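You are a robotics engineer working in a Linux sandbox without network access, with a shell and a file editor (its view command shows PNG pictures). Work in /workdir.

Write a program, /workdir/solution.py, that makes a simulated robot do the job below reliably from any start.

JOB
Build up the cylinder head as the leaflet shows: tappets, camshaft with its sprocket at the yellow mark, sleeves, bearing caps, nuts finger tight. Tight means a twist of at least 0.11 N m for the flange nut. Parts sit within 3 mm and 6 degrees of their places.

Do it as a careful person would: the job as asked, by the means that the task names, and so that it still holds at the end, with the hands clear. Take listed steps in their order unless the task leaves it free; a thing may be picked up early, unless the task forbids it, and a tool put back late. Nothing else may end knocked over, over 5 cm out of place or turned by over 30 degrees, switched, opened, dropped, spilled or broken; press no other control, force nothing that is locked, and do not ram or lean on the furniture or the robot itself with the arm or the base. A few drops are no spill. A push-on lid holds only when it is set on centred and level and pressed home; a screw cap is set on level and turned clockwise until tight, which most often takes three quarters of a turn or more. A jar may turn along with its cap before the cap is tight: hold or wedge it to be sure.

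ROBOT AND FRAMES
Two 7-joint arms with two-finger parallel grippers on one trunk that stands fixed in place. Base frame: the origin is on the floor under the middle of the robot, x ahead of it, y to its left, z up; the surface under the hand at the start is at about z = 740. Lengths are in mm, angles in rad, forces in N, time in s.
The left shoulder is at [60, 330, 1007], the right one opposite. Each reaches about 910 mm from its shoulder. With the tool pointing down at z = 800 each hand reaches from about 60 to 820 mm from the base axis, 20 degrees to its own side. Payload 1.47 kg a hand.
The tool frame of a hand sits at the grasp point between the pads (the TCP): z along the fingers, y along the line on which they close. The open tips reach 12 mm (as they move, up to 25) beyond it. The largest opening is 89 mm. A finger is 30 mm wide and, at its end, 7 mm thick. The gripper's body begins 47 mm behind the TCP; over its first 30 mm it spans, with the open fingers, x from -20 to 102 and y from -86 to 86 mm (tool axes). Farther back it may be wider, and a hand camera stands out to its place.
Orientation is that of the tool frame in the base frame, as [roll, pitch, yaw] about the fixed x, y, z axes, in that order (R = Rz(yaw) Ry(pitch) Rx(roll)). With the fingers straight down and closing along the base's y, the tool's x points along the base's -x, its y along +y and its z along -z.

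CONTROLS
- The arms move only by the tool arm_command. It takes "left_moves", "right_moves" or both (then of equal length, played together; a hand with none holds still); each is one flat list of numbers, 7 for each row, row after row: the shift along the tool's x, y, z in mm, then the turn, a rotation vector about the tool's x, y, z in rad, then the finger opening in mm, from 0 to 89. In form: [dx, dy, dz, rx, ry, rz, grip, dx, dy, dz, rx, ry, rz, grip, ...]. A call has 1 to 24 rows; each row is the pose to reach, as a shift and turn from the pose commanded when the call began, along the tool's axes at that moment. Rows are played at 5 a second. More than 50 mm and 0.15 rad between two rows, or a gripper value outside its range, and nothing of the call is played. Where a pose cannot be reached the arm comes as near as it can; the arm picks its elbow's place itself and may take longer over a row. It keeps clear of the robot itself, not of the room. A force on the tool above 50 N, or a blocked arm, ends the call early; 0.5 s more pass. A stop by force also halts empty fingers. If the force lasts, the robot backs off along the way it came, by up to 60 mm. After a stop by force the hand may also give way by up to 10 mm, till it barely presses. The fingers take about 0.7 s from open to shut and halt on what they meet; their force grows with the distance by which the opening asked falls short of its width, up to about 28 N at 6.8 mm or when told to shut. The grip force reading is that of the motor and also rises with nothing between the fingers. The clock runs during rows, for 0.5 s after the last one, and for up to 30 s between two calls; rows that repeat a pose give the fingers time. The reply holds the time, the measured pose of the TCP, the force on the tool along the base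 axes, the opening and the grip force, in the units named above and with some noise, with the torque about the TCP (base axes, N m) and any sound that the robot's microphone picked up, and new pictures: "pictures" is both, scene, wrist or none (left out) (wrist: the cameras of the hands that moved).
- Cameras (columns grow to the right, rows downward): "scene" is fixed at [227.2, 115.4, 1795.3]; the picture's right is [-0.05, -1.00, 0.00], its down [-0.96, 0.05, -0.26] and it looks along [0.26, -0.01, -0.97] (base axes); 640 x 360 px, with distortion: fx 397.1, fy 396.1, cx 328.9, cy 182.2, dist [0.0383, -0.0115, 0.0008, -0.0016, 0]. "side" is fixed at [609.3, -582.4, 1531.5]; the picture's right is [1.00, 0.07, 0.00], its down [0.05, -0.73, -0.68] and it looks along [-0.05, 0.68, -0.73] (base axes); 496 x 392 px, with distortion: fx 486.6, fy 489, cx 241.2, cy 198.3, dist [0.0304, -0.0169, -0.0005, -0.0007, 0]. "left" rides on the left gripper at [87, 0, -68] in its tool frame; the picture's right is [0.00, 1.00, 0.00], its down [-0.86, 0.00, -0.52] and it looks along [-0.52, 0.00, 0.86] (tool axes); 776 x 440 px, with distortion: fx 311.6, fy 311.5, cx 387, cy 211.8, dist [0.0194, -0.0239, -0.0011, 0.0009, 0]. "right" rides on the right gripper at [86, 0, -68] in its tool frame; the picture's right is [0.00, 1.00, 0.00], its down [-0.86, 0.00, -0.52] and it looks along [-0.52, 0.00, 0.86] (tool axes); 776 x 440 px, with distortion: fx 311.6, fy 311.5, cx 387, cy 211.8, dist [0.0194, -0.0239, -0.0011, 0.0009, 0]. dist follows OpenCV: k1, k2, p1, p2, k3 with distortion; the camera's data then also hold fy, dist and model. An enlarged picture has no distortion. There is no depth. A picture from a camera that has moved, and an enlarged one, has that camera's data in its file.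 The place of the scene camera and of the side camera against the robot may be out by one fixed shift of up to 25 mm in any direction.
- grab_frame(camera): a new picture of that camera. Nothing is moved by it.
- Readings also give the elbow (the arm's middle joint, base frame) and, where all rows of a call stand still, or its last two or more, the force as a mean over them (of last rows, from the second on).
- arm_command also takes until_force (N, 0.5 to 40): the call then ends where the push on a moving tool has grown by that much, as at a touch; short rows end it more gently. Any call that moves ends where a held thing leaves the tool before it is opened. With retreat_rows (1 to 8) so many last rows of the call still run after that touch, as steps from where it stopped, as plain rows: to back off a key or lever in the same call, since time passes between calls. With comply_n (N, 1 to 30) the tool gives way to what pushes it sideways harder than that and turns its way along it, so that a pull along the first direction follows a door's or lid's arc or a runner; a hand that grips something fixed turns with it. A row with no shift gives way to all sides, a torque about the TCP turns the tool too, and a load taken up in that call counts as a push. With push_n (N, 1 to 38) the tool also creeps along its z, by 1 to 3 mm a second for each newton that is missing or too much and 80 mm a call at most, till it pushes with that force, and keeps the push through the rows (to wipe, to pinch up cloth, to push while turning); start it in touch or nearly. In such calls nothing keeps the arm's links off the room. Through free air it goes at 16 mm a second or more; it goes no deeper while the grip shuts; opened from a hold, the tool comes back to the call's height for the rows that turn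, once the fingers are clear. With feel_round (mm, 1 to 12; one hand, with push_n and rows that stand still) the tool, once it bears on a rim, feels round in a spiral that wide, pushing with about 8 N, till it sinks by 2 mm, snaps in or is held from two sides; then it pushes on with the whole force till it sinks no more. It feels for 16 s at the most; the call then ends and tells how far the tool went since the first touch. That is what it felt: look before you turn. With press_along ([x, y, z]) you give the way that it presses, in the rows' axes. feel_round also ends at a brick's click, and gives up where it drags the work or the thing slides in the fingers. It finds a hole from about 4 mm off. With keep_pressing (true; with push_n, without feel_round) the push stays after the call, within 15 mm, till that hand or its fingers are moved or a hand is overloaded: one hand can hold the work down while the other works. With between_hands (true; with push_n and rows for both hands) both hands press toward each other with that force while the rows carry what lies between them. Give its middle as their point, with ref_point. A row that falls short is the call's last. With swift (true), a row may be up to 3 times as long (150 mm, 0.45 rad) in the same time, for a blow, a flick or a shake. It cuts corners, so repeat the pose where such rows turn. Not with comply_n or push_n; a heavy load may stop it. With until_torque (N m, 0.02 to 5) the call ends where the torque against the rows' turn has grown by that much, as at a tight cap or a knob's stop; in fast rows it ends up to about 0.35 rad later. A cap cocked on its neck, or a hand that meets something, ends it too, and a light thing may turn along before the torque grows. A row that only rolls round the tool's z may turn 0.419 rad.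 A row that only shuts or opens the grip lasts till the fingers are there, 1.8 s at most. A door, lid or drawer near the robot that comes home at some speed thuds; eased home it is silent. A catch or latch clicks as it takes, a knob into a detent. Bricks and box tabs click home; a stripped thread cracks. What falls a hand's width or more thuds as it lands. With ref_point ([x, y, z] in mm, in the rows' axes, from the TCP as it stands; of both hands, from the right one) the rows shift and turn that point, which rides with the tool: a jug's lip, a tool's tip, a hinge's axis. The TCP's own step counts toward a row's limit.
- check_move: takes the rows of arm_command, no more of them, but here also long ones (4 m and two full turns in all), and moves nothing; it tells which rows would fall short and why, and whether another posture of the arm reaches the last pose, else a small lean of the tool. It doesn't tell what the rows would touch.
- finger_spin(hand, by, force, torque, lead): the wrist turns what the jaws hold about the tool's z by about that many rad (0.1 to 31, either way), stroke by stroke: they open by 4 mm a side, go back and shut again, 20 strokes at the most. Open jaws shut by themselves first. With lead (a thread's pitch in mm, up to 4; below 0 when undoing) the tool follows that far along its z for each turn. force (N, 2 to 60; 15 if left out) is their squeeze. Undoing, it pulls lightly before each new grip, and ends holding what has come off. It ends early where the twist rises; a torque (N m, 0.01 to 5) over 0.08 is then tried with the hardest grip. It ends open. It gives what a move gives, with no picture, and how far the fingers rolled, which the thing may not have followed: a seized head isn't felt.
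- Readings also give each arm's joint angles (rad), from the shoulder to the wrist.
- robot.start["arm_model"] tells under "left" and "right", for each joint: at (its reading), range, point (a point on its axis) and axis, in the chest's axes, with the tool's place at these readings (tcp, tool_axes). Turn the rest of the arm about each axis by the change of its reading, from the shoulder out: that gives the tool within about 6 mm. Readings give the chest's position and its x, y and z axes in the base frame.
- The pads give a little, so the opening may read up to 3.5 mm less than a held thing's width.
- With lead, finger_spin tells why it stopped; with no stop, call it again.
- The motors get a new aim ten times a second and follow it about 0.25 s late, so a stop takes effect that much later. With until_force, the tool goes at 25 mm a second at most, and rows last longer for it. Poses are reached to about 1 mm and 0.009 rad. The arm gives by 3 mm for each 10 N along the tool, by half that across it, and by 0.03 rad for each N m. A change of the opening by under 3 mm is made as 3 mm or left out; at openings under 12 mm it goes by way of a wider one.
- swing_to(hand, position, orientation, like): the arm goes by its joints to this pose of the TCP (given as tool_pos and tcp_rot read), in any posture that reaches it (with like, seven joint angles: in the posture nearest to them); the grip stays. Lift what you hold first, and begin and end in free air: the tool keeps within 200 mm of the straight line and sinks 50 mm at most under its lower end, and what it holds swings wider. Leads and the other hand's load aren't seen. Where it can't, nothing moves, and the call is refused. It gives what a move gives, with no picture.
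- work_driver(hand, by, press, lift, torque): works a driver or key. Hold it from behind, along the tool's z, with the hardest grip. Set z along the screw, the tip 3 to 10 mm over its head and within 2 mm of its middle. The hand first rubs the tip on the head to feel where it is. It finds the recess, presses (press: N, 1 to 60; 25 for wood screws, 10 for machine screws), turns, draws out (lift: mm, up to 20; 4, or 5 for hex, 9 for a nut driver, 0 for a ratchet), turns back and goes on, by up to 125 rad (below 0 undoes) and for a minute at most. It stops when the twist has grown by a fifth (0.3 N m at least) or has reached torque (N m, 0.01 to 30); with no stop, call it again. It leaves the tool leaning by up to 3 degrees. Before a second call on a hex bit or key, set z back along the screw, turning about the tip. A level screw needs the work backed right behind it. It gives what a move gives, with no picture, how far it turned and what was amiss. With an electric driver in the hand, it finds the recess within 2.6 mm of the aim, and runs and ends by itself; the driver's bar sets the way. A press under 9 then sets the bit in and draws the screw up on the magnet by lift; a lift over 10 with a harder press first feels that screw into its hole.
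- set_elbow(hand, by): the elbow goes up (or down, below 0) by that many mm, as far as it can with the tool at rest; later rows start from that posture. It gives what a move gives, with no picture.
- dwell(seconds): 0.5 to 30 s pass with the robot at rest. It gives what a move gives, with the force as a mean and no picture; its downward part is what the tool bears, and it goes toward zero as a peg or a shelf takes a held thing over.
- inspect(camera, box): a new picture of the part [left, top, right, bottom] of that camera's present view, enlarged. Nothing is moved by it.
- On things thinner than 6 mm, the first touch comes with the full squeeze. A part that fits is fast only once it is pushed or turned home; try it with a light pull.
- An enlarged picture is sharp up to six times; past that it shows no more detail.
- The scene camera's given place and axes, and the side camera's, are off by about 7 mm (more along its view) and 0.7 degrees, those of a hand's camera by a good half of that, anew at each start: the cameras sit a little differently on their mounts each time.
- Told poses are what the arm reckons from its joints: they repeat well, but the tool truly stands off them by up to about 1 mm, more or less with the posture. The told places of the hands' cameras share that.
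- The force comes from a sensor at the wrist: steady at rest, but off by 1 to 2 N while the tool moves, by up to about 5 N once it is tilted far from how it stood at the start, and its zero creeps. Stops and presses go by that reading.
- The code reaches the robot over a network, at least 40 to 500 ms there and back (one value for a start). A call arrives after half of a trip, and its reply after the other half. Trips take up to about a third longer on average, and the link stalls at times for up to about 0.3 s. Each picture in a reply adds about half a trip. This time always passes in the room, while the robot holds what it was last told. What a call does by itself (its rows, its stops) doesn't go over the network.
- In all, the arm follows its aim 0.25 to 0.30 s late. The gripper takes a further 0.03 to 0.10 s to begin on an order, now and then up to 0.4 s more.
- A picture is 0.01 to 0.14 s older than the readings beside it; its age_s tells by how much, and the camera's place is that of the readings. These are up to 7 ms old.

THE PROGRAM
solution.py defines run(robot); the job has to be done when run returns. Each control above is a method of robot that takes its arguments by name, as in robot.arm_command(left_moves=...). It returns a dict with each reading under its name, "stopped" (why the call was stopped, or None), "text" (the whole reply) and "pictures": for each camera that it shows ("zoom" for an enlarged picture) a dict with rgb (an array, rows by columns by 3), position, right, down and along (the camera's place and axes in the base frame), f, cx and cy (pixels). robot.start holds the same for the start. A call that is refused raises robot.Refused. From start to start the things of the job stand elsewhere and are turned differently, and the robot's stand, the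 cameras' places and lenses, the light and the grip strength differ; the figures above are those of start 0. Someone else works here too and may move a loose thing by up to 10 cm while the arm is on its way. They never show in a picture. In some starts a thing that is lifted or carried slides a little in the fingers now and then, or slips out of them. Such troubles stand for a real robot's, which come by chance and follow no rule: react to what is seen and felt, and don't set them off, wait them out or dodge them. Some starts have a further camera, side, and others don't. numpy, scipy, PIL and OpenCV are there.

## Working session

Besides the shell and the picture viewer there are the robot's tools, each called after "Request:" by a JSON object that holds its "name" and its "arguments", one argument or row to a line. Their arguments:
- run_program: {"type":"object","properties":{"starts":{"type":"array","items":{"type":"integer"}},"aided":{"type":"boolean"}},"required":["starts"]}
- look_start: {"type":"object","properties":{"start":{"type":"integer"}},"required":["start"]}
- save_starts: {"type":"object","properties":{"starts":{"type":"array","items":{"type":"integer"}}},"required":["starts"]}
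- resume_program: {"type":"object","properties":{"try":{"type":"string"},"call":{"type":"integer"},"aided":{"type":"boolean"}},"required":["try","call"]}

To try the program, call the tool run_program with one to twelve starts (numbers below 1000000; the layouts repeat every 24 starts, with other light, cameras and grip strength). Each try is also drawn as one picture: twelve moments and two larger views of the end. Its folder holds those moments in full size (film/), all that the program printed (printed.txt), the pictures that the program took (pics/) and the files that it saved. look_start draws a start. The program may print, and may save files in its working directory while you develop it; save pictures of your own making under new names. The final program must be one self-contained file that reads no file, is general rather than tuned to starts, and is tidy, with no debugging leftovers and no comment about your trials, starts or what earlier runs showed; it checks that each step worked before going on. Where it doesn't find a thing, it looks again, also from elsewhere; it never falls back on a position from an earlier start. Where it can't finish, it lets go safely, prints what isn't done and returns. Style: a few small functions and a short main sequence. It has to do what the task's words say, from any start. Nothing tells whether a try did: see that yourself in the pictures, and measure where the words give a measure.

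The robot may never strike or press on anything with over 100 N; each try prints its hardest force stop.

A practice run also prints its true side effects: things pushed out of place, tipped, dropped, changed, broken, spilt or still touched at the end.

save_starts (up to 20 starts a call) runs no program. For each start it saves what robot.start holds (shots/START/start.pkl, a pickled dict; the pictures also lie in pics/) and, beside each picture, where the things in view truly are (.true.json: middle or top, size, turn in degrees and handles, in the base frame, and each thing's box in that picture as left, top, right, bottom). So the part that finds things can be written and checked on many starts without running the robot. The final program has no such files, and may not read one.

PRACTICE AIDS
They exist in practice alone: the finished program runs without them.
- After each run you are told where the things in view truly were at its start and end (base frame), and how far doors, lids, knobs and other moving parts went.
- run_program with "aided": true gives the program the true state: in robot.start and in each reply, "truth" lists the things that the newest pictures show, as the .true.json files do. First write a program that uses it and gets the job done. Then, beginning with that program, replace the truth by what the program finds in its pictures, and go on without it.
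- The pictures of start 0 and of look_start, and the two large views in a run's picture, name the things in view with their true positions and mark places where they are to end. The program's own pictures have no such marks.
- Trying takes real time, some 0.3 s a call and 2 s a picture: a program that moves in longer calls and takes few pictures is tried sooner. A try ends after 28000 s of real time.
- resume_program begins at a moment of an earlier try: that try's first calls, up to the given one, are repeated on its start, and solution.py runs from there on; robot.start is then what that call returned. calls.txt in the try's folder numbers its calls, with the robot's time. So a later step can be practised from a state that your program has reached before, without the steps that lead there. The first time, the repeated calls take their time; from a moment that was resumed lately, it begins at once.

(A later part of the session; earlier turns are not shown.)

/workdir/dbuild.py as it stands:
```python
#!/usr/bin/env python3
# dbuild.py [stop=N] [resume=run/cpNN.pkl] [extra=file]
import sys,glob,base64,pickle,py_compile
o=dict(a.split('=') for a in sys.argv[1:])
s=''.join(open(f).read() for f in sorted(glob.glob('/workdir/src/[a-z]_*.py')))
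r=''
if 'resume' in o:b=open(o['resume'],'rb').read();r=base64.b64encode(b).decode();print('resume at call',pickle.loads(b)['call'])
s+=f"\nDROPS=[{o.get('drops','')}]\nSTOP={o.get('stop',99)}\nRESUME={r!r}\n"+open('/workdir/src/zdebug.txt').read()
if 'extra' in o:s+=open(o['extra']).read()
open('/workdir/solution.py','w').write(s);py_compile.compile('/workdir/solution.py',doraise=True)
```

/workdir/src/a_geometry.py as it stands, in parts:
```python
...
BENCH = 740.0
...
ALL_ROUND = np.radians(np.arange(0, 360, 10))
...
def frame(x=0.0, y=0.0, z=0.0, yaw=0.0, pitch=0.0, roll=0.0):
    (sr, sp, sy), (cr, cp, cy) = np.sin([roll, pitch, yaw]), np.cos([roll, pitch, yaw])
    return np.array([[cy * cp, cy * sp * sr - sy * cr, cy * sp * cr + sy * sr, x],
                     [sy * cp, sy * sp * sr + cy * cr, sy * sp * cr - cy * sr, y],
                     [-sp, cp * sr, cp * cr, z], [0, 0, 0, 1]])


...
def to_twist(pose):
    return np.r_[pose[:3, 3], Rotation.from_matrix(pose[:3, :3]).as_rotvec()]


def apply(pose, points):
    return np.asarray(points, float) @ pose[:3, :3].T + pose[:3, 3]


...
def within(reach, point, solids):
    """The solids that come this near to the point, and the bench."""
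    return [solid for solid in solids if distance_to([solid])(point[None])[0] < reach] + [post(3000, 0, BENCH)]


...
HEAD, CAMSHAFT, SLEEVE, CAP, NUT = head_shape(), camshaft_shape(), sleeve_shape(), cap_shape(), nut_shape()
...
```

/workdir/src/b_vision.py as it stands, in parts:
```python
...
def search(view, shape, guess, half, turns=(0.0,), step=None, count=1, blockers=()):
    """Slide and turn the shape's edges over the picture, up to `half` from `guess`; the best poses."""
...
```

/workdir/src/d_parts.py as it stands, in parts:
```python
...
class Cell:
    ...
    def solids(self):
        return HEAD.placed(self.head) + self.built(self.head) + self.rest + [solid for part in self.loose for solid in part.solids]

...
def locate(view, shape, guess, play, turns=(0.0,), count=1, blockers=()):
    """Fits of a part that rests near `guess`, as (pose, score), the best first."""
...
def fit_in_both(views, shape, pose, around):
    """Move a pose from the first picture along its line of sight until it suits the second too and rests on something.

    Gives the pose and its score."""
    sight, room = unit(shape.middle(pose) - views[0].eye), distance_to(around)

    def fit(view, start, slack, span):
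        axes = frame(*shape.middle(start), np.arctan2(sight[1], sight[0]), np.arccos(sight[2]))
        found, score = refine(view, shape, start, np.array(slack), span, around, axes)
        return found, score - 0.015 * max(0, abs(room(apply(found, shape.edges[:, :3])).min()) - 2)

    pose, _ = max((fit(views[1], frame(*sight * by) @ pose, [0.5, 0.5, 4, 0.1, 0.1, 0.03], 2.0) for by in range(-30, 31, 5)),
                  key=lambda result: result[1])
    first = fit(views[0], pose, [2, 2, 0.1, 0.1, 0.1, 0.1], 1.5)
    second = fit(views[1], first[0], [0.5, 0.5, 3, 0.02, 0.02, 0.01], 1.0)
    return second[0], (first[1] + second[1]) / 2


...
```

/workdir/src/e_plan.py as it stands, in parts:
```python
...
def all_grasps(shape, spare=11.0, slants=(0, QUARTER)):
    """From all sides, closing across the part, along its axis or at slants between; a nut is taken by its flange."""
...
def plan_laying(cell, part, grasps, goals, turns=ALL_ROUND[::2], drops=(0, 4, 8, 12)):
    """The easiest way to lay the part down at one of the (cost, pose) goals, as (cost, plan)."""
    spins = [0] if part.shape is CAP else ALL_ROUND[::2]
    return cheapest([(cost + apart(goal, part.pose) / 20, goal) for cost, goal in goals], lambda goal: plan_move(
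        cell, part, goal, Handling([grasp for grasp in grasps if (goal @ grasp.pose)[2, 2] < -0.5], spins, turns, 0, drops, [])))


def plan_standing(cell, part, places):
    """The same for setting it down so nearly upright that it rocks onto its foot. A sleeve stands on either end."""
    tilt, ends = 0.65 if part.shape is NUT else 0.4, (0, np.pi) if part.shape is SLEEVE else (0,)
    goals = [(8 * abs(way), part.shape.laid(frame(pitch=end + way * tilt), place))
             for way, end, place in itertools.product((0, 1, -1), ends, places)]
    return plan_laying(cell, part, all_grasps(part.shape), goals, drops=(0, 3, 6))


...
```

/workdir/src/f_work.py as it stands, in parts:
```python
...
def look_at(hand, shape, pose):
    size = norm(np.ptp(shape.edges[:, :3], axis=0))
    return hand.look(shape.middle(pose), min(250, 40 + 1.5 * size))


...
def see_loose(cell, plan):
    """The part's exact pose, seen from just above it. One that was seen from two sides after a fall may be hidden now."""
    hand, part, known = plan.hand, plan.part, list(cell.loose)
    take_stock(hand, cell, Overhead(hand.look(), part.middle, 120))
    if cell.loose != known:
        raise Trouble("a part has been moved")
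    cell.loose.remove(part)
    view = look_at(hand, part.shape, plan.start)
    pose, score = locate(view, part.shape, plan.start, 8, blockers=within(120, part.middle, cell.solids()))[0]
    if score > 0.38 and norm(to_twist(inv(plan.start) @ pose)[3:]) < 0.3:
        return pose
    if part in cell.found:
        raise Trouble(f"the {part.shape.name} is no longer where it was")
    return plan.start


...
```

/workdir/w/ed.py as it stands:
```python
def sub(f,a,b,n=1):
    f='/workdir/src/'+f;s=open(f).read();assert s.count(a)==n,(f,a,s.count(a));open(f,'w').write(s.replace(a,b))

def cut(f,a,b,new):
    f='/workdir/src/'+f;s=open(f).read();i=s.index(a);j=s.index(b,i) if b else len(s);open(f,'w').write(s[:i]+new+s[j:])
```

```bash
cd /workdir; ls runs/032_start{1,3,6}/s0*.jpg | tr '\n' ' '; for s in 3 6; do echo; grep -h "PICK\|EXAMINE" runs/032_start$s/log.txt | sed 's/array//g' | cut -c1-150; done
```

```text
runs/032_start1/s0082.jpg runs/032_start1/s0085.jpg runs/032_start1/s0119.jpg runs/032_start1/s0122.jpg runs/032_start1/s0143.jpg runs/032_start1/s0171.jpg runs/032_start1/s0173.jpg runs/032_start1/s0209.jpg runs/032_start1/s0211.jpg runs/032_start1/s0229.jpg runs/032_start1/s0231.jpg runs/032_start1/s0251.jpg runs/032_start1/s0253.jpg runs/032_start1/s0291.jpg runs/032_start1/s0293.jpg runs/032_start1/s0314.jpg runs/032_start1/s0316.jpg runs/032_start1/s0334.jpg runs/032_start1/s0337.jpg runs/032_start1/s0372.jpg runs/032_start1/s0374.jpg runs/032_start1/s0392.jpg runs/032_start1/s0394.jpg runs/032_start1/s0413.jpg runs/032_start1/s0415.jpg runs/032_start3/s0090.jpg runs/032_start3/s0093.jpg runs/032_start3/s0133.jpg runs/032_start3/s0136.jpg runs/032_start3/s0176.jpg runs/032_start3/s0179.jpg runs/032_start3/s0199.jpg runs/032_start3/s0201.jpg runs/032_start3/s0239.jpg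 runs/032_start3/s0241.jpg runs/032_start3/s0262.jpg runs/032_start3/s0264.jpg runs/032_start3/s0307.jpg runs/032_start3/s0309.jpg runs/032_start6/s0082.jpg runs/032_start6/s0085.jpg runs/032_start6/s0105.jpg runs/032_start6/s0107.jpg runs/032_start6/s0126.jpg runs/032_start6/s0128.jpg runs/032_start6/s0147.jpg runs/032_start6/s0149.jpg runs/032_start6/s0186.jpg runs/032_start6/s0188.jpg runs/032_start6/s0229.jpg runs/032_start6/s0231.jpg runs/032_start6/s0252.jpg runs/032_start6/s0254.jpg runs/032_start6/s0293.jpg runs/032_start6/s0295.jpg runs/032_start6/s0313.jpg runs/032_start6/s0315.jpg runs/032_start6/s0336.jpg runs/032_start6/s0338.jpg runs/032_start6/s0356.jpg runs/032_start6/s0358.jpg runs/032_start6/s0394.jpg runs/032_start6/s0396.jpg runs/032_start6/s0416.jpg runs/032_start6/s0418.jpg runs/032_start6/s0439.jpg runs/032_start6/s0441.jpg runs/032_start6/s0461.jpg runs/032_start6/s0464.jpg 
[60] PICK nut right at [ 704.5  -223.53] [  -0.   22. -114.] -> [ -95. -165.] [ -0. -55. -40.] drop 12 comfort 35 59 t 139
[80] EXAMINE nut [454.  86. 762.] -> (([452.3,  92.4, 747.9]), ([-0.75,  0.62, -0.23])) 0.92 [([572.0, -224.0, 746.0], 0), ([452.0, 93.0, 748.0], 104)
[82] PICK nut right at [456.59  88.82] [-13. -55. -30.] -> [-101. -171.] [ -0.  11. 100.] drop 6 comfort 56 75 t 218
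[103] EXAMINE nut [454.  86. 750.] -> (([454.3,  89.4, 745.8]), ([-0.,  0.,  1.])) 0.86 [([572.0, -224.0, 746.0], 0), ([454.0, 90.0, 746.0], 0), ([612
[105] PICK sleeve left at [442.57 271.21] [ -0.  22. -10.] -> [ -17. -176.] [ -0. -55.  40.] drop 8 comfort 82 54 t 293
[122] EXAMINE sleeve [438.   0. 760.] -> (([438.9,  -4.2, 747.4]), ([ 0.84,  0.54, -0.01])) 0.95 [([439.0, -4.0, 746.0], 90), ([477.0, 238.0, 748.0], 
[124] PICK sleeve left at [445.59   0.16] [  1. -56.  32.] -> [  -8. -182.] [  -0.   10. -100.] drop 3 comfort 41 60 t 365
[144] EXAMINE sleeve [438.   0. 750.] -> (([436.9,  -4.9, 747.7]), ([ 0., -0., -1.])) 0.99 [([437.0, -4.0, 748.0], 0), ([477.0, 238.0, 748.0], 0)] t 4
[146] PICK nut right at [454.28  89.38] [ -0.  22. 107.] -> [ -95. -165.] [ -0. -55. -40.] drop 12 comfort 63 59 t 438
[165] EXAMINE nut [454.  86. 762.] -> (([452.2,  92. , 746.4]), ([-0.74,  0.63, -0.23])) 0.94 [([572.0, -224.0, 746.0], 0), ([452.0, 93.0, 748.0], 104
[167] PICK nut right at [456.49  88.38] [-14.   9.  47.] -> [ 250. -185.] [53.  2. 32.] drop 6 comfort 84 77 t 531
[189] EXAMINE nut [ 422. -258.  750.] -> (([ 415.3, -251.5,  748. ]), ([-0.67,  0.7 , -0.23])) 0.95 [([572.0, -224.0, 746.0], 0), ([415.0, -251.0, 748
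[191] PICK nut right at [ 419.14 -255.58] [-14.  12.  41.] -> [ 250. -185.] [53.  2. 32.] drop 6 comfort 38 77 t 619
[211] EXAMINE nut [ 422. -258.  750.] -> (([ 425. , -264.7,  746. ]), ([-0.01,  0.  ,  1.  ])) 0.83 [([572.0, -224.0, 746.0], 0), ([425.0, -264.0, 746
[213] PICK sleeve left at [436.95  -4.9 ] [   0.   22. -110.] -> [-104. -165.] [ -0. -55.  50.] drop 8 comfort 58 50 t 697
[229] EXAMINE sleeve [454.  86. 760.] -> (([449.9,  86.8, 745.8]), ([-0.6, -0.8,  0. ])) 0.91 [([450.0, 87.0, 746.0], 90), ([477.0, 238.0, 748.0], 0)]
[231] PICK sleeve right at [454.71  93.23] [-1.  2. -1.] -> [-106. -168.] [-1.  2. 19.] drop 4 comfort 62 63 t 848
[251] EXAMINE sleeve [454.  86. 746.] -> (([453.7,  84.9, 746.7]), ([-0.29, -0.96,  0.  ])) 0.86 [([454.0, 85.0, 746.0], 90), ([477.0, 238.0, 748.0], 
[253] PICK sleeve right at [456.01  92.5 ] [-0.  3. 19.] -> [-106. -168.] [-0.  3. 19.] drop 4 comfort 65 65 t 984
[274] EXAMINE sleeve [454.  86. 746.] -> (([453.4,  85.6, 745.9]), ([ 0.3 ,  0.95, -0.01])) 0.87 [([453.0, 86.0, 746.0], 90), ([477.0, 238.0, 748.0], 
[276] PICK sleeve right at [455.77  93.27] [-1.  3. 19.] -> [-106. -168.] [-1.  3. 19.] drop 4 comfort 66 66 t 1114
[286] EXAMINE sleeve [453.  86. 746.] -> None 0.00 [([445.0, 24.0, 746.0], 90), ([477.0, 238.0, 748.0], 0)] t 1144
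[296] EXAMINE sleeve [443.  27. 750.] -> (([444.9,  23.6, 746.5]), ([-0.29, -0.96,  0.01])) 0.90 [([445.0, 24.0, 746.0], 90), ([477.0, 238.0, 748.0], 
[298] PICK sleeve right at [447.18  31.25] [-1.  2.  1.] -> [-106. -171.] [-1.  2. 21.] drop 4 comfort 52 63 t 1280
[319] EXAMINE sleeve [454.  86. 746.] -> (([453.1,  84.4, 745.5]), ([ 0.38, -0.92, -0.02])) 0.91 [([453.0, 85.0, 746.0], 90), ([477.0, 238.0, 748.0], 

[52] PICK nut right at [ 553.98 -322.23] [-0. 22. -1.] -> [-244. -147.] [ -0. -55. -10.] drop 4 comfort 94 49 t 105
[71] EXAMINE nut [525. 209. 762.] -> (([520.7, 212.8, 746.3]), ([-0.97, -0.  , -0.23])) 0.90 [([523.0, -239.0, 746.0], 0), ([616.0, -239.0, 746.0], 0)
[73] PICK nut right at [526.27 212.84] [-13.  -9.  92.] -> [-246. -156.] [ 53.   2. -88.] drop 6 comfort 37 9 t 173
[95] EXAMINE nut [525. 209. 750.] -> (([533.2, 203.6, 746.1]), ([ 0.99, -0.13, -0.01])) 0.72 [([523.0, -239.0, 746.0], 0), ([616.0, -239.0, 746.0], 0)
[97] PICK nut left at [527.48 204.35] [ 0.  3. 82.] -> [-249. -151.] [-53.   2. -32.] drop 6 comfort 40 77 t 258
[115] EXAMINE nut [525. 209. 750.] -> (([523.4, 200.8, 746. ]), ([-0.5 , -0.86, -0.07])) 0.96 [([523.0, -239.0, 746.0], 0), ([616.0, -239.0, 746.0], 0
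[117] PICK nut left at [526.26 205.78] [  4.   6. -30.] -> [-249. -151.] [-53.   2. -32.] drop 6 comfort 55 77 t 336
[136] EXAMINE nut [525. 209. 750.] -> (([522.3, 201.7, 745.6]), ([-0.48, -0.88, -0.07])) 0.91 [([523.0, -239.0, 746.0], 0), ([616.0, -239.0, 746.0], 0
[138] PICK nut left at [525.03 206.7 ] [  4.  -1. -29.] -> [-249. -151.] [-53.   2. -32.] drop 6 comfort 32 77 t 397
[157] EXAMINE nut [525. 209. 750.] -> (([521.2, 202.8, 746.5]), ([-0.52, -0.85, -0.07])) 0.92 [([523.0, -239.0, 746.0], 0), ([616.0, -239.0, 746.0], 0
[159] PICK sleeve left at [498.04 248.04] [ -0.  22. -10.] -> [-102. -201.] [ -0. -55.  70.] drop 8 comfort 89 59 t 452
[176] EXAMINE sleeve [479.  57. 760.] -> (([477.5,  50.8, 745.6]), ([-0.36, -0.93,  0.01])) 0.89 [([453.0, 183.0, 748.0], 0), ([477.0, 52.0, 746.0], 9
[178] PICK sleeve right at [480.32  58.27] [ 0.  6. -3.] -> [-103. -204.] [ 0.  6. 17.] drop 4 comfort 66 70 t 580
[198] EXAMINE sleeve [479.  57. 746.] -> (([481.6,  57.1, 744.9]), ([ 0.31, -0.95, -0.  ])) 0.90 [([453.0, 183.0, 748.0], 0), ([481.0, 58.0, 746.0], 9
[200] PICK sleeve right at [484.12  49.55] [ 0.  4. 18.] -> [ -88. -202.] [ 0.  4. 18.] drop 4 comfort 66 66 t 713
[210] EXAMINE sleeve [482.  57. 745.] -> None 0.00 [([453.0, 183.0, 748.0], 0), ([479.0, 28.0, 746.0], 90)] t 738
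[218] EXAMINE sleeve [485.  33. 750.] -> (([479.1,  26.7, 745.5]), ([-0.23, -0.97, -0.02])) 0.86 [([453.0, 183.0, 748.0], 0), ([479.0, 28.0, 746.0], 9
[220] PICK sleeve right at [477.27  18.94] [ 3.  2. 77.] -> [ -91. -211.] [ 3.  2. 37.] drop 4 comfort 61 61 t 875
[241] EXAMINE sleeve [479.  57. 746.] -> (([477.3,  57.2, 746. ]), ([0.8 , 0.6 , 0.05])) 0.94 [([453.0, 183.0, 748.0], 0), ([477.0, 58.0, 746.0], 90)]
[243] PICK sleeve right at [470.89  52.46] [-0. 15. 37.] -> [  24. -206.] [ -0. -49. -60.] drop 6 comfort 77 67 t 959
[262] EXAMINE sleeve [483. -65. 750.] -> (([479. , -60.5, 748. ]), ([-0., -0., -1.])) 0.98 [([453.0, 183.0, 748.0], 0), ([479.0, -60.0, 748.0], 180)] 
[264] PICK nut right at [ 692.13 -238.3 ] [ -0.  22. -87.] -> [ -90. -201.] [ -0. -55. -60.] drop 8 comfort 71 47 t 1030
[283] EXAMINE nut [479.  57. 762.] -> (([479.5,  63.1, 747.5]), ([-0.57,  0.82, -0.12])) 0.93 [([523.0, -239.0, 746.0], 0), ([616.0, -239.0, 746.0], 0
[285] PICK nut left at [482.72  58.46] [-7.  6. 34.] -> [ -95. -210.] [-13. -12. -87.] drop 12 comfort 28 59 t 1155
[303] EXAMINE nut [479.  57. 748.] -> (([478.8,  55.2, 747.2]), ([ 0.99,  0.05, -0.13])) 0.95 [([523.0, -239.0, 746.0], 0), ([616.0, -239.0, 746.0], 0
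[305] PICK nut right at [473.12  54.93] [ 1. -5.  3.] -> [ -95. -210.] [-0.  1.  0.] drop 4 comfort 41 59 t 1289
[325] EXAMINE nut [479.  57. 748.] -> (([478.8,  56.9, 747.1]), ([ 0.99,  0.01, -0.13])) 0.95 [([523.0, -239.0, 746.0], 0), ([616.0, -239.0, 746.0], 0
[327] PICK nut left at [473.1   56.78] [ 6. -5. -0.] -> [ -95. -210.] [-0.  1.  0.] drop 0 comfort 38 44 t 1398
[346] EXAMINE nut [479.  57. 748.] -> (([479.2,  55.4, 747.3]), ([ 0.98,  0.02, -0.2 ])) 0.97 [([523.0, -239.0, 746.0], 0), ([616.0, -239.0, 746.0], 0
[348] PICK nut left at [473.57  55.26] [ 9. -0. -1.] -> [ -95. -210.] [-0.  1.  0.] drop 0 comfort 57 44 t 1501
[366] EXAMINE nut [479.  57. 748.] -> (([478.5,  55.8, 747.5]), ([ 0.98,  0.02, -0.2 ])) 0.98 [([523.0, -239.0, 746.0], 0), ([616.0, -239.0, 746.0], 0
[368] PICK sleeve left at [478.96 -60.55] [-0. 22. 10.] -> [ -17. -195.] [ -0. -55.  70.] drop 12 comfort 83 34 t 1552
[383] EXAMINE sleeve [488. -29. 760.] -> (([485.3, -34. , 745.7]), ([ 0.36,  0.93, -0.02])) 0.86 [([453.0, 183.0, 748.0], 0), ([485.0, -33.0, 746.0], 
[385] PICK sleeve left at [488.17 -26.58] [ -1.   3. -21.] -> [  21. -199.] [ -1.   3. -41.] drop 4 comfort 60 66 t 1661
[406] EXAMINE sleeve [483. -65. 746.] -> (([483. , -65.1, 746.7]), ([ 0.66,  0.75, -0.  ])) 0.93 [([453.0, 183.0, 748.0], 0), ([483.0, -65.0, 746.0], 
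[408] PICK sleeve left at [488.32 -59.15] [ -0.   1. -42.] -> [  21. -199.] [ -0.   1. -42.] drop 4 comfort 59 58 t 1790
[428] EXAMINE sleeve [483. -65. 746.] -> (([481.7, -64.9, 746.7]), ([ 0.66,  0.75, -0.  ])) 0.91 [([453.0, 183.0, 748.0], 0), ([482.0, -65.0, 746.0], 
[430] PICK sleeve left at [486.97 -58.9 ] [ -0.  -1. -41.] -> [  21. -199.] [ -0.  -1. -41.] drop 4 comfort 54 55 t 1935
[451] EXAMINE sleeve [483. -65. 746.] -> (([473. , -55.3, 747.8]), ([ 0.66,  0.75, -0.01])) 0.93 [([453.0, 183.0, 748.0], 0), ([473.0, -55.0, 746.0], 
[453] PICK sleeve left at [478.29 -49.25] [   0.   17. -131.] -> [  28. -207.] [ -0. -49.  20.] drop 6 comfort 21 25 t 2008
[474] EXAMINE sleeve [483. -65. 750.] -> (([477.1, -65.5, 747.8]), ([-0., -0., -1.])) 0.99 [] t 2068
```

```bash
cd /workdir && grep -h "EXAMINE nut" runs/032_start*/log.txt | sed 's/array//g' | python3 -c "
import sys,re
for l in sys.stdin:
    m=re.search(r'\(\[[^\]]*\]\), \(\[([^\]]*)\]',l)
    print(m and m[1].split(',')[-1], re.findall(r'(\d+)\.0\], ([1-9]\d*)\)',l),end='; ')"; grep -h "EXAMINE bear" runs/031_start*/log.txt | sed 's/array//g' | cut -c1-200
```

```text
 -0.2  [('748', '102')]; None [('748', '102')];  -0.19 [('748', '102')];  -0.06 [('748', '94')]; None [];  -1.   [];  -0.2  [('748', '102')];  -0.2  [('748', '102'), ('748', '102')];  -0.2  [('748', '102'), ('748', '102')];  -0.12 [('748', '102'), ('748', '97')];  1. [('748', '102')];  -0.23 [('748', '104')];   1. [];  -0.23 [('748', '104')];  -0.23 [('748', '104')];   1.   [];  -0.23 [('748', '104')];   1. [];  -0.07 [('748', '94')];   1.   [];  -0.23 [('748', '104')];  -0.01 [('748', '94')];  -0.07 [('748', '94')];  -0.07 [('748', '94')];  -0.07 [('748', '94')];  -0.12 [('748', '94'), ('748', '97')];  -0.13 [('748', '94'), ('748', '97')];  -0.13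 [('748', '94'), ('748', '97')];  -0.2  [('748', '94'), ('748', '102')];  -0.2  [('748', '94'), ('748', '102')]; [92] EXAMINE bearing cap [505. 300. 752.] -> (([510.7, 298.4, 750.3]), ([ 0.99,  0.13, -0.02])) 0.61 [([511.0, 298.0, 750.0], 90), ([747.0, 364.0, 750.0], 0)] t 260
[102] EXAMINE bearing cap [513. 286. 750.] -> (([511. , 298.6, 749.6]), ([0.99, 0.13, 0.01])) 0.66 [([511.0, 298.0, 750.0], 90), ([747.0, 364.0, 750.0], 0)] t 302
[106] EXAMINE bearing cap [510. 317. 750.] -> (([511. , 298.7, 749. ]), ([0.99, 0.13, 0.01])) 0.70 [([511.0, 298.0, 750.0], 90), ([747.0, 364.0, 750.0], 0)] t 333
[125] EXAMINE bearing cap [482. -76. 753.] -> (([479.7, -73.6, 749.6]), ([-0.01,  0.01, -1.  ])) 0.94 [([481.0, -74.0, 751.0], 180), ([747.0, 364.0, 750.0], 0)] t 404
[143] EXAMINE bearing cap [505. 300. 753.] -> (([501.4, 300.1, 752.2]), ([0.5 , 0.87, 0.06])) 0.61 [([502.0, 299.0, 750.0], 90), ([747.0, 364.0, 750.0], 0)] t 479
[153] EXAMINE bearing cap [519. 293. 750.] -> (([501.3, 299.7, 750.6]), ([0.5 , 0.86, 0.01])) 0.74 [([502.0, 299.0, 750.0], 90), ([747.0, 364.0, 750.0], 0)] t 522
[170] EXAMINE bearing cap [505. 300. 750.] -> (([506.3, 300.2, 751. ]), ([ 1.  , -0.01,  0.04])) 0.66 [([507.0, 299.0, 750.0], 90), ([747.0, 364.0, 750.0], 0)] t 591
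[180] EXAMINE bearing cap [506. 285. 750.] -> (([506.4, 299.9, 750.2]), ([ 1.  , -0.01,  0.04])) 0.64 [([507.0, 299.0, 750.0], 90), ([747.0, 364.0, 750.0], 0)] t 641
[184] EXAMINE bearing cap [506. 318. 750.] -> (([506.4, 301.2, 754.3]), ([ 1.  , -0.01,  0.03])) 0.70 [([507.0, 299.0, 750.0], 90), ([747.0, 364.0, 750.0], 0)] t 674
[202] EXAMINE bearing cap [505. 300. 753.] -> (([506.9, 301.9, 749.7]), ([ 0.01, -0.01,  1.  ])) 0.93 [([508.0, 301.0, 751.0], 0), ([747.0, 364.0, 750.0], 0)] t 737
```

```bash
cd /workdir && python3 - <<'E'
exec(open('/workdir/w/ed.py').read())
sub('d_parts.py','''    return second[0], (first[1] + second[1]) / 2
''','''    sunk = BENCH - apply(second[0], shape.edges[:, :3])[:, 2].min()
    return frame(*sight / sight[2] * sunk * (abs(sunk) < 5)) @ second[0], (first[1] + second[1]) / 2
''')
sub('e_plan.py','''    spins = [0] if part.shape is CAP else ALL_ROUND[::2]
''','''    spins = [0] if part.shape is CAP else np.arctan2(part.pose[2, 1], part.pose[2, 0]) + ALL_ROUND[::2]
''')
sub('e_plan.py','all_grasps(part.shape), goals, drops=(0, 3, 6))','all_grasps(part.shape, slants=(0,)), goals, drops=(0, 3, 6))')
cut('f_work.py','    view = look_at(hand, part.shape, plan.start)','    if part in cell.found:','''    view = look_at(hand, part.shape, part.pose)
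    pose, score = locate(view, part.shape, part.pose, 8, blockers=within(120, part.middle, cell.solids()))[0]
    if score > 0.38 and norm(to_twist(inv(part.pose) @ pose)[3:]) < 0.3:
        return pose @ inv(part.pose) @ plan.start
''')
E
export OMP_NUM_THREADS=1; (timeout 550 python3 w/d6.py 1 10 > /tmp/a.txt & timeout 550 python3 w/d6.py 2 12 > /tmp/b.txt; wait); cat /tmp/a.txt /tmp/b.txt; ./dbuild.py
```

```text
11 nut (178, -37) z-0 r w18 b7 [   0   33 -100]>[  0  34 -60] s11.0 d4 z-0.2 | r w18 b6 [  0 -55 -60]>[ 0 10 39] s11.0 d6 z0.8 t21
6 sle (-179, -124) z0 l w16E b8 [  0   3 -88]>[  0   3 -30] s11.0 d4 z0.0 | l w12 b6 [  0 -57  59]>[ 0 10  0] s11.0 d6 z0.9 t36
23 bea (-226, -23) z0 l w74 b2 [ 0  3 44]>[  0   3 -35] s5.0 d4 z0.0 | r w72 b3 [  0 -41 126]>[ 0 25 99] s11.0 d6 z0.9 t11
21 nut (6, -24) z-0 NONE t35
11 nut (85, -40) z-0 l w12E b9 [ 25 -54   3]>[ 13   2 -29] s11.0 d8 z-0.2 | l w18 b6 [  0 -55  59]>[ 0 10 20] s11.0 d6 z0.8 t35
18 sle (-180, -73) z-1 l w12 b4 [  0   2 -89]>[  0   2 -40] s11.0 d3 z-1.0 t11
12 bea (-235, 23) z0 l w72 b3 [  0 -41 -54]>[   0   25 -100] s11.0 d6 z0.9 t1
17 nut (-5, -31) z-0 NONE t68
2 nut (215, 42) z-1 r w18 b8 [   0   18 -131]>[  0 -50 119] s11.0 d8 z-0.4 | r w18 b6 [  0 -55 -60]>[ 0 10 39] s11.0 d6 z0.8 t20
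14 sle (-199, -122) z0 r w16E b7 [ 0  3 17]>[ 0  3 30] s11.0 d4 z0.0 | r w12 b6 [  0 -56 -59]>[ 0 10 59] s11.0 d6 z-0.9 t25
20 nut (120, -140) z-1 r w18 b3 [  0 -42 -76]>[  0  26 -60] s11.0 d12 z-0.4 | r w18 b6 [  0 -55 -60]>[ 0 10 59] s11.0 d6 z0.8 t16
7 sle (-65, -160) z-1 l w12 b4 [  0   2 -46]>[  0   3 -40] s11.0 d3 z-1.0 t12
22 bea (-208, -39) z0 l w20E b2 [ 0  3 70]>[  0   3 -30] s11.0 d4 z0.0 | l w72 b3 [  0 -41  59]>[ 0 25 39] s11.0 d6 z0.9 t9
14 nut (14, 39) z-0 NONE t43
18 nut (128, -33) z-0 NONE t42
18 sle (-61, -38) z-1 NONE t73
13 bea (-219, -2) z-1 l w20 b3 [  0 -12 -56]>[  0 -12 -96] s5.0 d4 z-1.0 | r w72 b3 [  0 -42  -6]>[  0  26 -59] s11.0 d8 z-0.4 | r w72 b3 [  0 -42 -60]>[ 0 25 80] s11.0 d6 z0.9 t14
8 nut (188, -96) z-0 r w18 b3 [  0   3 -60]>[  0   4 -60] s11.0 d4 z-0.2 | r w18 b6 [  0 -55 -60]>[ 0 10 20] s11.0 d6 z0.8 t20
15 nut (207, -96) z-1 r w18 b3 [  0 -57 -54]>[  0  19 -60] s11.0 d12 z-0.2 | r w18 b6 [  0 -55 -60]>[ 0 10 59] s11.0 d6 z0.8 t14
0 sle (-271, -223) z0 l w16E b8 [  0   2 -55]>[  0   3 -30] s11.0 d4 z0.0 | l w12 b6 [   0  -57 -120]>[  0  10 -40] s11.0 d6 z0.9 t26
2 bea (-186, -82) z0 l w20E b3 [ 0  3 60]>[  0   3 -30] s11.0 d4 z0.0 | l w72 b3 [  0 -41  59]>[ 0 25  0] s11.0 d6 z0.9 t11
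18 nut (75, -28) z-0 NONE t46
```

Request:
{"name": "run_program", "arguments": {
  "starts": [40,44,37,33,39,41,43,47]
}}

```text
start 40: the program ran to its end; ended at 879 s after 430 calls; force stops 0; side effects: none; picture: runs/033_start40/film.png
truly, at the start (base frame, mm): small tappet middle [501.0, 152.0, 754.0], turned 16.0 degrees; large tappet middle [482.0, -151.0, 754.0], turned 47.0 degrees; large tappet middle [449.0, -90.0, 754.0], turned -2.0 degrees; small tappet middle [499.0, 68.0, 754.0], turned -67.0 degrees; small tappet middle [432.0, -28.0, 754.0], turned 106.0 degrees; large tappet middle [474.0, -287.0, 754.0], turned -114.0 degrees; camshaft middle [555.0, -79.0, 774.0], turned -94.0 degrees; dowel sleeve middle [564.0, 176.0, 748.0], turned -109.0 degrees; bearing cap middle [624.0, 247.0, 750.0], turned 50.0 degrees; dowel sleeve middle [626.0, 190.0, 748.0], turned -81.0 degrees; bearing cap middle [714.0, 164.0, 750.0], turned -54.0 degrees; flange nut middle [645.0, -281.0, 746.0], turned -70.0 degrees; flange nut middle [694.0, -283.0, 746.0], turned 122.0 degrees; flange nut middle [603.0, -267.0, 746.0], turned -151.0 degrees; flange nut middle [566.0, -400.0, 746.0], turned -91.0 degrees; camshaft rest middle [555.0, -63.0, 757.0], turned -94.0 degrees
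truly, at the end (base frame, mm): small tappet middle [689.0, -153.0, 815.0], turned 51.0 degrees; large tappet middle [696.0, -54.0, 815.0], turned -157.0 degrees; large tappet middle [701.0, 8.0, 815.0], turned -103.0 degrees; small tappet middle [693.0, -92.0, 815.0], turned 21.0 degrees; small tappet middle [703.0, 46.0, 815.0], turned 11.0 degrees; large tappet middle [686.0, -191.0, 815.0], turned -53.0 degrees; camshaft middle [693.0, -89.0, 850.0], turned -94.0 degrees; dowel sleeve middle [672.0, -21.0, 853.0], turned -110.0 degrees; bearing cap middle [624.0, 247.0, 750.0], turned 50.0 degrees; dowel sleeve middle [666.0, -121.0, 853.0], turned -166.0 degrees; bearing cap middle [698.0, -22.0, 861.0], turned -94.0 degrees; flange nut middle [466.0, 20.0, 746.0], turned 10.0 degrees; flange nut middle [501.0, 109.0, 746.0], turned 130.0 degrees; flange nut middle [603.0, -267.0, 746.0], turned -151.0 degrees; flange nut middle [566.0, -400.0, 746.0], turned -91.0 degrees; plug boot middle [429.0, -465.0, 749.0], turned 176.0 degrees
TROUBLE 426 choose no bearing cap was found where it can be taken
Stopped: no bearing cap was found where it can be taken. Not done: bearing cap, nut, nut, nut, nut
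real 1173 s

start 44: the program ran to its end; ended at 442 s after 182 calls; force stops 0; side effects: none; picture: runs/033_start44/film.png
truly, at the start (base frame, mm): small tappet middle [287.0, 202.0, 754.0], turned -132.0 degrees; large tappet middle [251.0, -107.0, 754.0], turned -65.0 degrees; large tappet middle [273.0, -170.0, 754.0], turned -92.0 degrees; small tappet middle [253.0, 86.0, 754.0], turned -118.0 degrees; small tappet middle [286.0, 27.0, 754.0], turned 133.0 degrees; large tappet middle [289.0, -288.0, 754.0], turned -126.0 degrees; camshaft middle [353.0, -78.0, 774.0], turned -90.0 degrees; dowel sleeve middle [448.0, 248.0, 748.0], turned -2.0 degrees; bearing cap middle [427.0, 170.0, 750.0], turned 119.0 degrees; dowel sleeve middle [243.0, 144.0, 748.0], turned 42.0 degrees; bearing cap middle [540.0, 182.0, 750.0], turned -74.0 degrees; flange nut middle [287.0, -226.0, 746.0], turned 162.0 degrees; flange nut middle [596.0, -140.0, 746.0], turned -21.0 degrees; flange nut middle [389.0, -344.0, 746.0], turned -170.0 degrees; flange nut middle [590.0, -219.0, 746.0], turned 79.0 degrees; camshaft rest middle [352.0, -62.0, 757.0], turned -90.0 degrees
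truly, at the end (base frame, mm): small tappet middle [287.0, 202.0, 754.0], turned -132.0 degrees; large tappet middle [398.0, -26.0, 754.0], turned -113.0 degrees; large tappet middle [484.0, -49.0, 815.0], turned -141.0 degrees; small tappet middle [485.0, -149.0, 815.0], turned -98.0 degrees; small tappet middle [484.0, -87.0, 815.0], turned 163.0 degrees; large tappet middle [484.0, 13.0, 815.0], turned -148.0 degrees; camshaft middle [353.0, -78.0, 774.0], turned -90.0 degrees; dowel sleeve middle [448.0, 248.0, 748.0], turned -2.0 degrees; bearing cap middle [427.0, 170.0, 750.0], turned 119.0 degrees; dowel sleeve middle [243.0, 144.0, 748.0], turned 42.0 degrees; bearing cap middle [540.0, 182.0, 750.0], turned -74.0 degrees; flange nut middle [287.0, -226.0, 746.0], turned 162.0 degrees; flange nut middle [596.0, -140.0, 746.0], turned -21.0 degrees; flange nut middle [389.0, -344.0, 746.0], turned -170.0 degrees; flange nut middle [590.0, -219.0, 746.0], turned 79.0 degrees; plug boot middle [289.0, -480.0, 749.0], turned 0.0 degrees
TROUBLE 89 pick a part has been moved
TROUBLE 141 insert the left arm was stopped in row 21 (left hand): the held thing left the tool; the commanded pose is now the measured one
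TROUBLE 179 mount the left arm refused: it found no way there; nothing moved
Stopped: the left arm refused: it found no way there; nothing moved. Not done: small tappet, large tappet, camshaft, sleeve, sleeve, bearing cap, bearing cap, nut, nut, nut, nut
real 684 s

start 37: the program ran to its end; ended at 730 s after 383 calls; force stops 0; side effects: none; picture: runs/033_start37/film.png
truly, at the start (base frame, mm): small tappet middle [599.0, 181.0, 754.0], turned 154.0 degrees; large tappet middle [486.0, -45.0, 754.0], turned -171.0 degrees; large tappet middle [615.0, -233.0, 754.0], turned -1.0 degrees; small tappet middle [485.0, 169.0, 754.0], turned -99.0 degrees; small tappet middle [543.0, 34.0, 754.0], turned -70.0 degrees; large tappet middle [498.0, -180.0, 754.0], turned -95.0 degrees; camshaft middle [612.0, -8.0, 774.0], turned -93.0 degrees; dowel sleeve middle [635.0, 288.0, 748.0], turned 72.0 degrees; bearing cap middle [729.0, 273.0, 750.0], turned -102.0 degrees; dowel sleeve middle [575.0, 247.0, 748.0], turned 174.0 degrees; bearing cap middle [768.0, 220.0, 750.0], turned -103.0 degrees; flange nut middle [667.0, -224.0, 746.0], turned 170.0 degrees; flange nut middle [739.0, -211.0, 746.0], turned -30.0 degrees; flange nut middle [539.0, -255.0, 746.0], turned 30.0 degrees; flange nut middle [742.0, -263.0, 746.0], turned -6.0 degrees
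truly, at the end (base frame, mm): small tappet middle [739.0, -78.0, 815.0], turned -145.0 degrees; large tappet middle [749.0, 83.0, 815.0], turned 78.0 degrees; large tappet middle [745.0, 22.0, 815.0], turned -11.0 degrees; small tappet middle [751.0, 121.0, 815.0], turned 138.0 degrees; small tappet middle [743.0, -16.0, 815.0], turned 180.0 degrees; large tappet middle [737.0, -116.0, 815.0], turned -138.0 degrees; camshaft middle [743.0, -14.0, 850.0], turned -93.0 degrees; dowel sleeve middle [721.0, 54.0, 853.0], turned 130.0 degrees; bearing cap middle [741.0, -47.0, 867.0], turned -93.0 degrees; dowel sleeve middle [715.0, -46.0, 853.0], turned 126.0 degrees; bearing cap middle [747.0, 52.0, 861.0], turned -93.0 degrees; flange nut middle [667.0, -224.0, 746.0], turned 170.0 degrees; flange nut middle [516.0, -5.0, 746.0], turned 10.0 degrees; flange nut middle [539.0, -255.0, 746.0], turned 30.0 degrees; flange nut middle [742.0, -263.0, 746.0], turned -6.0 degrees; plug boot middle [482.0, -392.0, 749.0], turned 177.0 degrees
TROUBLE 379 mount the bearing cap is not home
Stopped: the bearing cap is not home. Not done: bearing cap, nut, nut, nut, nut
real 1034 s

start 33: the program ran to its end; ended at 1504 s after 661 calls; force stops 0; side effects: none; picture: runs/033_start33/film.png
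truly, at the start (base frame, mm): small tappet middle [507.0, 179.0, 754.0], turned -51.0 degrees; large tappet middle [506.0, 33.0, 754.0], turned -91.0 degrees; large tappet middle [480.0, -27.0, 754.0], turned -30.0 degrees; small tappet middle [450.0, 139.0, 754.0], turned 90.0 degrees; small tappet middle [453.0, 63.0, 754.0], turned 5.0 degrees; large tappet middle [532.0, -86.0, 754.0], turned -81.0 degrees; camshaft middle [600.0, -29.0, 774.0], turned -85.0 degrees; dowel sleeve middle [517.0, 361.0, 748.0], turned 124.0 degrees; bearing cap middle [586.0, 334.0, 750.0], turned 155.0 degrees; dowel sleeve middle [540.0, 226.0, 748.0], turned -111.0 degrees; bearing cap middle [703.0, 314.0, 750.0], turned 14.0 degrees; flange nut middle [672.0, -135.0, 746.0], turned 86.0 degrees; flange nut middle [817.0, -105.0, 746.0], turned 44.0 degrees; flange nut middle [688.0, -218.0, 746.0], turned 8.0 degrees; flange nut middle [803.0, -217.0, 746.0], turned -61.0 degrees; camshaft rest middle [598.0, -13.0, 757.0], turned -85.0 degrees
truly, at the end (base frame, mm): small tappet middle [706.0, 61.0, 815.0], turned -22.0 degrees; large tappet middle [695.0, 161.0, 815.0], turned -91.0 degrees; large tappet middle [717.0, -38.0, 815.0], turned 72.0 degrees; small tappet middle [691.0, 198.0, 815.0], turned 44.0 degrees; small tappet middle [713.0, -1.0, 815.0], turned 116.0 degrees; large tappet middle [702.0, 99.0, 815.0], turned -133.0 degrees; camshaft middle [705.0, 64.0, 849.0], turned -84.0 degrees; dowel sleeve middle [684.0, 27.0, 853.0], turned -165.0 degrees; bearing cap middle [710.0, 31.0, 861.0], turned -84.0 degrees; dowel sleeve middle [673.0, 127.0, 853.0], turned -100.0 degrees; bearing cap middle [699.0, 129.0, 860.0], turned -84.0 degrees; flange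 nut middle [724.0, 133.0, 877.0], turned 45.0 degrees; flange nut middle [817.0, -105.0, 746.0], turned 44.0 degrees; flange nut middle [735.0, 33.0, 877.0], turned 145.0 degrees; flange nut middle [672.0, 127.0, 877.0], turned 26.0 degrees; plug boot middle [513.0, -354.0, 749.0], turned -174.0 degrees
TROUBLE 117 insert the left arm was stopped in row 10 (left hand): the held thing left the tool; the commanded pose is now the measured one
TROUBLE 657 choose no nut was found where it can be taken
Stopped: no nut was found where it can be taken. Not done: nut
real 2080 s

start 39: the program ran to its end; ended at 1797 s after 776 calls; force stops 0; side effects: none; picture: runs/033_start39/film.png
truly, at the start (base frame, mm): small tappet middle [497.0, 257.0, 754.0], turned -164.0 degrees; large tappet middle [492.0, 40.0, 754.0], turned -84.0 degrees; large tappet middle [542.0, -148.0, 754.0], turned -108.0 degrees; small tappet middle [492.0, 203.0, 754.0], turned 166.0 degrees; small tappet middle [495.0, -36.0, 754.0], turned -91.0 degrees; large tappet middle [504.0, -88.0, 754.0], turned -67.0 degrees; camshaft middle [591.0, 65.0, 774.0], turned -94.0 degrees; dowel sleeve middle [539.0, 249.0, 748.0], turned -3.0 degrees; bearing cap middle [648.0, 337.0, 750.0], turned -86.0 degrees; dowel sleeve middle [586.0, 284.0, 748.0], turned -129.0 degrees; bearing cap middle [736.0, 317.0, 750.0], turned 38.0 degrees; flange nut middle [608.0, -149.0, 746.0], turned -109.0 degrees; flange nut middle [664.0, -112.0, 746.0], turned -142.0 degrees; flange nut middle [710.0, -238.0, 746.0], turned -66.0 degrees; flange nut middle [820.0, -105.0, 746.0], turned -93.0 degrees; camshaft rest middle [591.0, 81.0, 757.0], turned -94.0 degrees
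truly, at the end (base frame, mm): small tappet middle [717.0, 201.0, 815.0], turned -138.0 degrees; large tappet middle [736.0, -36.0, 815.0], turned 5.0 degrees; large tappet middle [725.0, 101.0, 815.0], turned -97.0 degrees; small tappet middle [733.0, 2.0, 815.0], turned 125.0 degrees; small tappet middle [728.0, 64.0, 815.0], turned -46.0 degrees; large tappet middle [720.0, 163.0, 815.0], turned -89.0 degrees; camshaft middle [728.0, 67.0, 850.0], turned -86.0 degrees; dowel sleeve middle [705.0, 31.0, 855.0], turned -52.0 degrees; bearing cap middle [723.0, 132.0, 860.0], turned -86.0 degrees; dowel sleeve middle [697.0, 130.0, 853.0], turned -113.0 degrees; bearing cap middle [731.0, 33.0, 860.0], turned -86.0 degrees; flange nut middle [748.0, 134.0, 877.0], turned -17.0 degrees; flange nut middle [756.0, 35.0, 877.0], turned 87.0 degrees; flange nut middle [697.0, 130.0, 877.0], turned -94.0 degrees; flange nut middle [704.0, 31.0, 877.0], turned -154.0 degrees; plug boot middle [522.0, -345.0, 749.0], turned -176.0 degrees
TROUBLE 118 pick the fingers missed the large tappet
real 2480 s

start 41: the program ran to its end; ended at 1871 s after 742 calls; force stops 0; side effects: none; picture: runs/033_start41/film.png
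truly, at the start (base frame, mm): small tappet middle [345.0, 59.0, 754.0], turned -29.0 degrees; large tappet middle [349.0, -143.0, 754.0], turned -14.0 degrees; large tappet middle [340.0, -215.0, 754.0], turned -67.0 degrees; small tappet middle [326.0, -18.0, 754.0], turned -78.0 degrees; small tappet middle [347.0, -88.0, 754.0], turned -95.0 degrees; large tappet middle [501.0, -355.0, 754.0], turned -57.0 degrees; camshaft middle [432.0, -74.0, 774.0], turned -82.0 degrees; dowel sleeve middle [490.0, 197.0, 748.0], turned 136.0 degrees; bearing cap middle [654.0, 136.0, 750.0], turned 106.0 degrees; dowel sleeve middle [516.0, 162.0, 748.0], turned 165.0 degrees; bearing cap middle [556.0, 129.0, 750.0], turned 9.0 degrees; flange nut middle [565.0, -305.0, 746.0], turned 142.0 degrees; flange nut middle [699.0, -180.0, 746.0], turned -157.0 degrees; flange nut middle [610.0, -415.0, 746.0], turned -88.0 degrees; flange nut middle [703.0, -295.0, 746.0], turned -104.0 degrees; camshaft rest middle [429.0, -58.0, 757.0], turned -82.0 degrees
truly, at the end (base frame, mm): small tappet middle [593.0, -117.0, 815.0], turned 13.0 degrees; large tappet middle [588.0, -17.0, 815.0], turned -41.0 degrees; large tappet middle [591.0, -79.0, 815.0], turned -122.0 degrees; small tappet middle [597.0, -178.0, 815.0], turned -36.0 degrees; small tappet middle [586.0, 21.0, 815.0], turned -112.0 degrees; large tappet middle [599.0, -217.0, 815.0], turned 16.0 degrees; camshaft middle [593.0, -113.0, 849.0], turned -87.0 degrees; dowel sleeve middle [569.0, -149.0, 853.0], turned 116.0 degrees; bearing cap middle [595.0, -147.0, 860.0], turned -86.0 degrees; dowel sleeve middle [564.0, -49.0, 853.0], turned 162.0 degrees; bearing cap middle [590.0, -48.0, 860.0], turned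 -87.0 degrees; flange nut middle [615.0, -46.0, 877.0], turned -159.0 degrees; flange nut middle [569.0, -149.0, 877.0], turned -105.0 degrees; flange nut middle [563.0, -49.0, 877.0], turned 64.0 degrees; flange nut middle [621.0, -146.0, 877.0], turned 5.0 degrees; plug boot middle [378.0, -520.0, 749.0], turned -177.0 degrees
real 2544 s

start 43: the program ran to its end; ended at 1719 s after 754 calls; force stops 0; side effects: none; picture: runs/033_start43/film.png
truly, at the start (base frame, mm): small tappet middle [503.0, 55.0, 754.0], turned -9.0 degrees; large tappet middle [414.0, -147.0, 754.0], turned 107.0 degrees; large tappet middle [412.0, -231.0, 754.0], turned -102.0 degrees; small tappet middle [415.0, -4.0, 754.0], turned 120.0 degrees; small tappet middle [430.0, -58.0, 754.0], turned -106.0 degrees; large tappet middle [411.0, -384.0, 754.0], turned -37.0 degrees; camshaft middle [518.0, -136.0, 774.0], turned -95.0 degrees; dowel sleeve middle [439.0, 154.0, 748.0], turned -108.0 degrees; bearing cap middle [680.0, 150.0, 750.0], turned -43.0 degrees; dowel sleeve middle [557.0, 37.0, 748.0], turned -108.0 degrees; bearing cap middle [626.0, 86.0, 750.0], turned -104.0 degrees; flange nut middle [493.0, -337.0, 746.0], turned -120.0 degrees; flange nut middle [676.0, -331.0, 746.0], turned -114.0 degrees; flange nut middle [580.0, -363.0, 746.0], turned -172.0 degrees; flange nut middle [635.0, -347.0, 746.0], turned 141.0 degrees; camshaft rest middle [518.0, -120.0, 757.0], turned -95.0 degrees
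truly, at the end (base frame, mm): small tappet middle [655.0, -144.0, 815.0], turned 4.0 degrees; large tappet middle [659.0, -107.0, 815.0], turned 167.0 degrees; large tappet middle [663.0, -45.0, 815.0], turned -34.0 degrees; small tappet middle [667.0, -7.0, 815.0], turned -131.0 degrees; small tappet middle [650.0, -206.0, 815.0], turned -67.0 degrees; large tappet middle [647.0, -244.0, 815.0], turned 40.0 degrees; camshaft middle [655.0, -141.0, 850.0], turned -95.0 degrees; dowel sleeve middle [627.0, -173.0, 853.0], turned -111.0 degrees; bearing cap middle [653.0, -175.0, 860.0], turned -95.0 degrees; dowel sleeve middle [635.0, -73.0, 853.0], turned -140.0 degrees; bearing cap middle [661.0, -75.0, 860.0], turned -95.0 degrees; flange nut middle [635.0, -73.0, 877.0], turned -44.0 degrees; flange nut middle [687.0, -78.0, 877.0], turned 136.0 degrees; flange nut middle [678.0, -177.0, 877.0], turned -113.0 degrees; flange nut middle [627.0, -173.0, 877.0], turned -54.0 degrees; plug boot middle [385.0, -514.0, 749.0], turned 175.0 degrees
TROUBLE 267 pick a part has been moved
real 2362 s

start 47: the program ran to its end; ended at 1689 s after 744 calls; force stops 0; side effects: none; picture: runs/033_start47/film.png
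truly, at the start (base frame, mm): small tappet middle [475.0, 87.0, 754.0], turned 33.0 degrees; large tappet middle [435.0, -140.0, 754.0], turned -94.0 degrees; large tappet middle [430.0, -193.0, 754.0], turned -94.0 degrees; small tappet middle [442.0, 162.0, 754.0], turned 2.0 degrees; small tappet middle [458.0, 6.0, 754.0], turned 81.0 degrees; large tappet middle [446.0, -348.0, 754.0], turned -85.0 degrees; camshaft middle [532.0, -109.0, 774.0], turned -90.0 degrees; dowel sleeve middle [575.0, 75.0, 748.0], turned -87.0 degrees; bearing cap middle [631.0, 170.0, 750.0], turned -82.0 degrees; dowel sleeve middle [532.0, 89.0, 748.0], turned -71.0 degrees; bearing cap middle [610.0, 123.0, 750.0], turned -82.0 degrees; flange nut middle [577.0, -293.0, 746.0], turned -178.0 degrees; flange nut middle [656.0, -310.0, 746.0], turned 54.0 degrees; flange nut middle [531.0, -342.0, 746.0], turned 37.0 degrees; flange nut middle [602.0, -399.0, 746.0], turned 126.0 degrees; camshaft rest middle [531.0, -93.0, 757.0], turned -90.0 degrees
truly, at the end (base frame, mm): small tappet middle [672.0, -173.0, 815.0], turned 74.0 degrees; large tappet middle [671.0, -73.0, 815.0], turned -54.0 degrees; large tappet middle [671.0, -11.0, 815.0], turned -122.0 degrees; small tappet middle [671.0, 27.0, 815.0], turned 84.0 degrees; small tappet middle [672.0, -111.0, 815.0], turned 133.0 degrees; large tappet middle [672.0, -211.0, 815.0], turned -13.0 degrees; camshaft middle [671.0, -109.0, 849.0], turned -90.0 degrees; dowel sleeve middle [646.0, -143.0, 853.0], turned -53.0 degrees; bearing cap middle [672.0, -142.0, 860.0], turned -90.0 degrees; dowel sleeve middle [645.0, -43.0, 853.0], turned -104.0 degrees; bearing cap middle [671.0, -42.0, 860.0], turned -90.0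 degrees; flange nut middle [697.0, -42.0, 877.0], turned 132.0 degrees; flange nut middle [645.0, -42.0, 877.0], turned 22.0 degrees; flange nut middle [646.0, -142.0, 877.0], turned 57.0 degrees; flange nut middle [698.0, -142.0, 877.0], turned -106.0 degrees; plug boot middle [436.0, -504.0, 749.0], turned -180.0 degrees
real 2346 s
```

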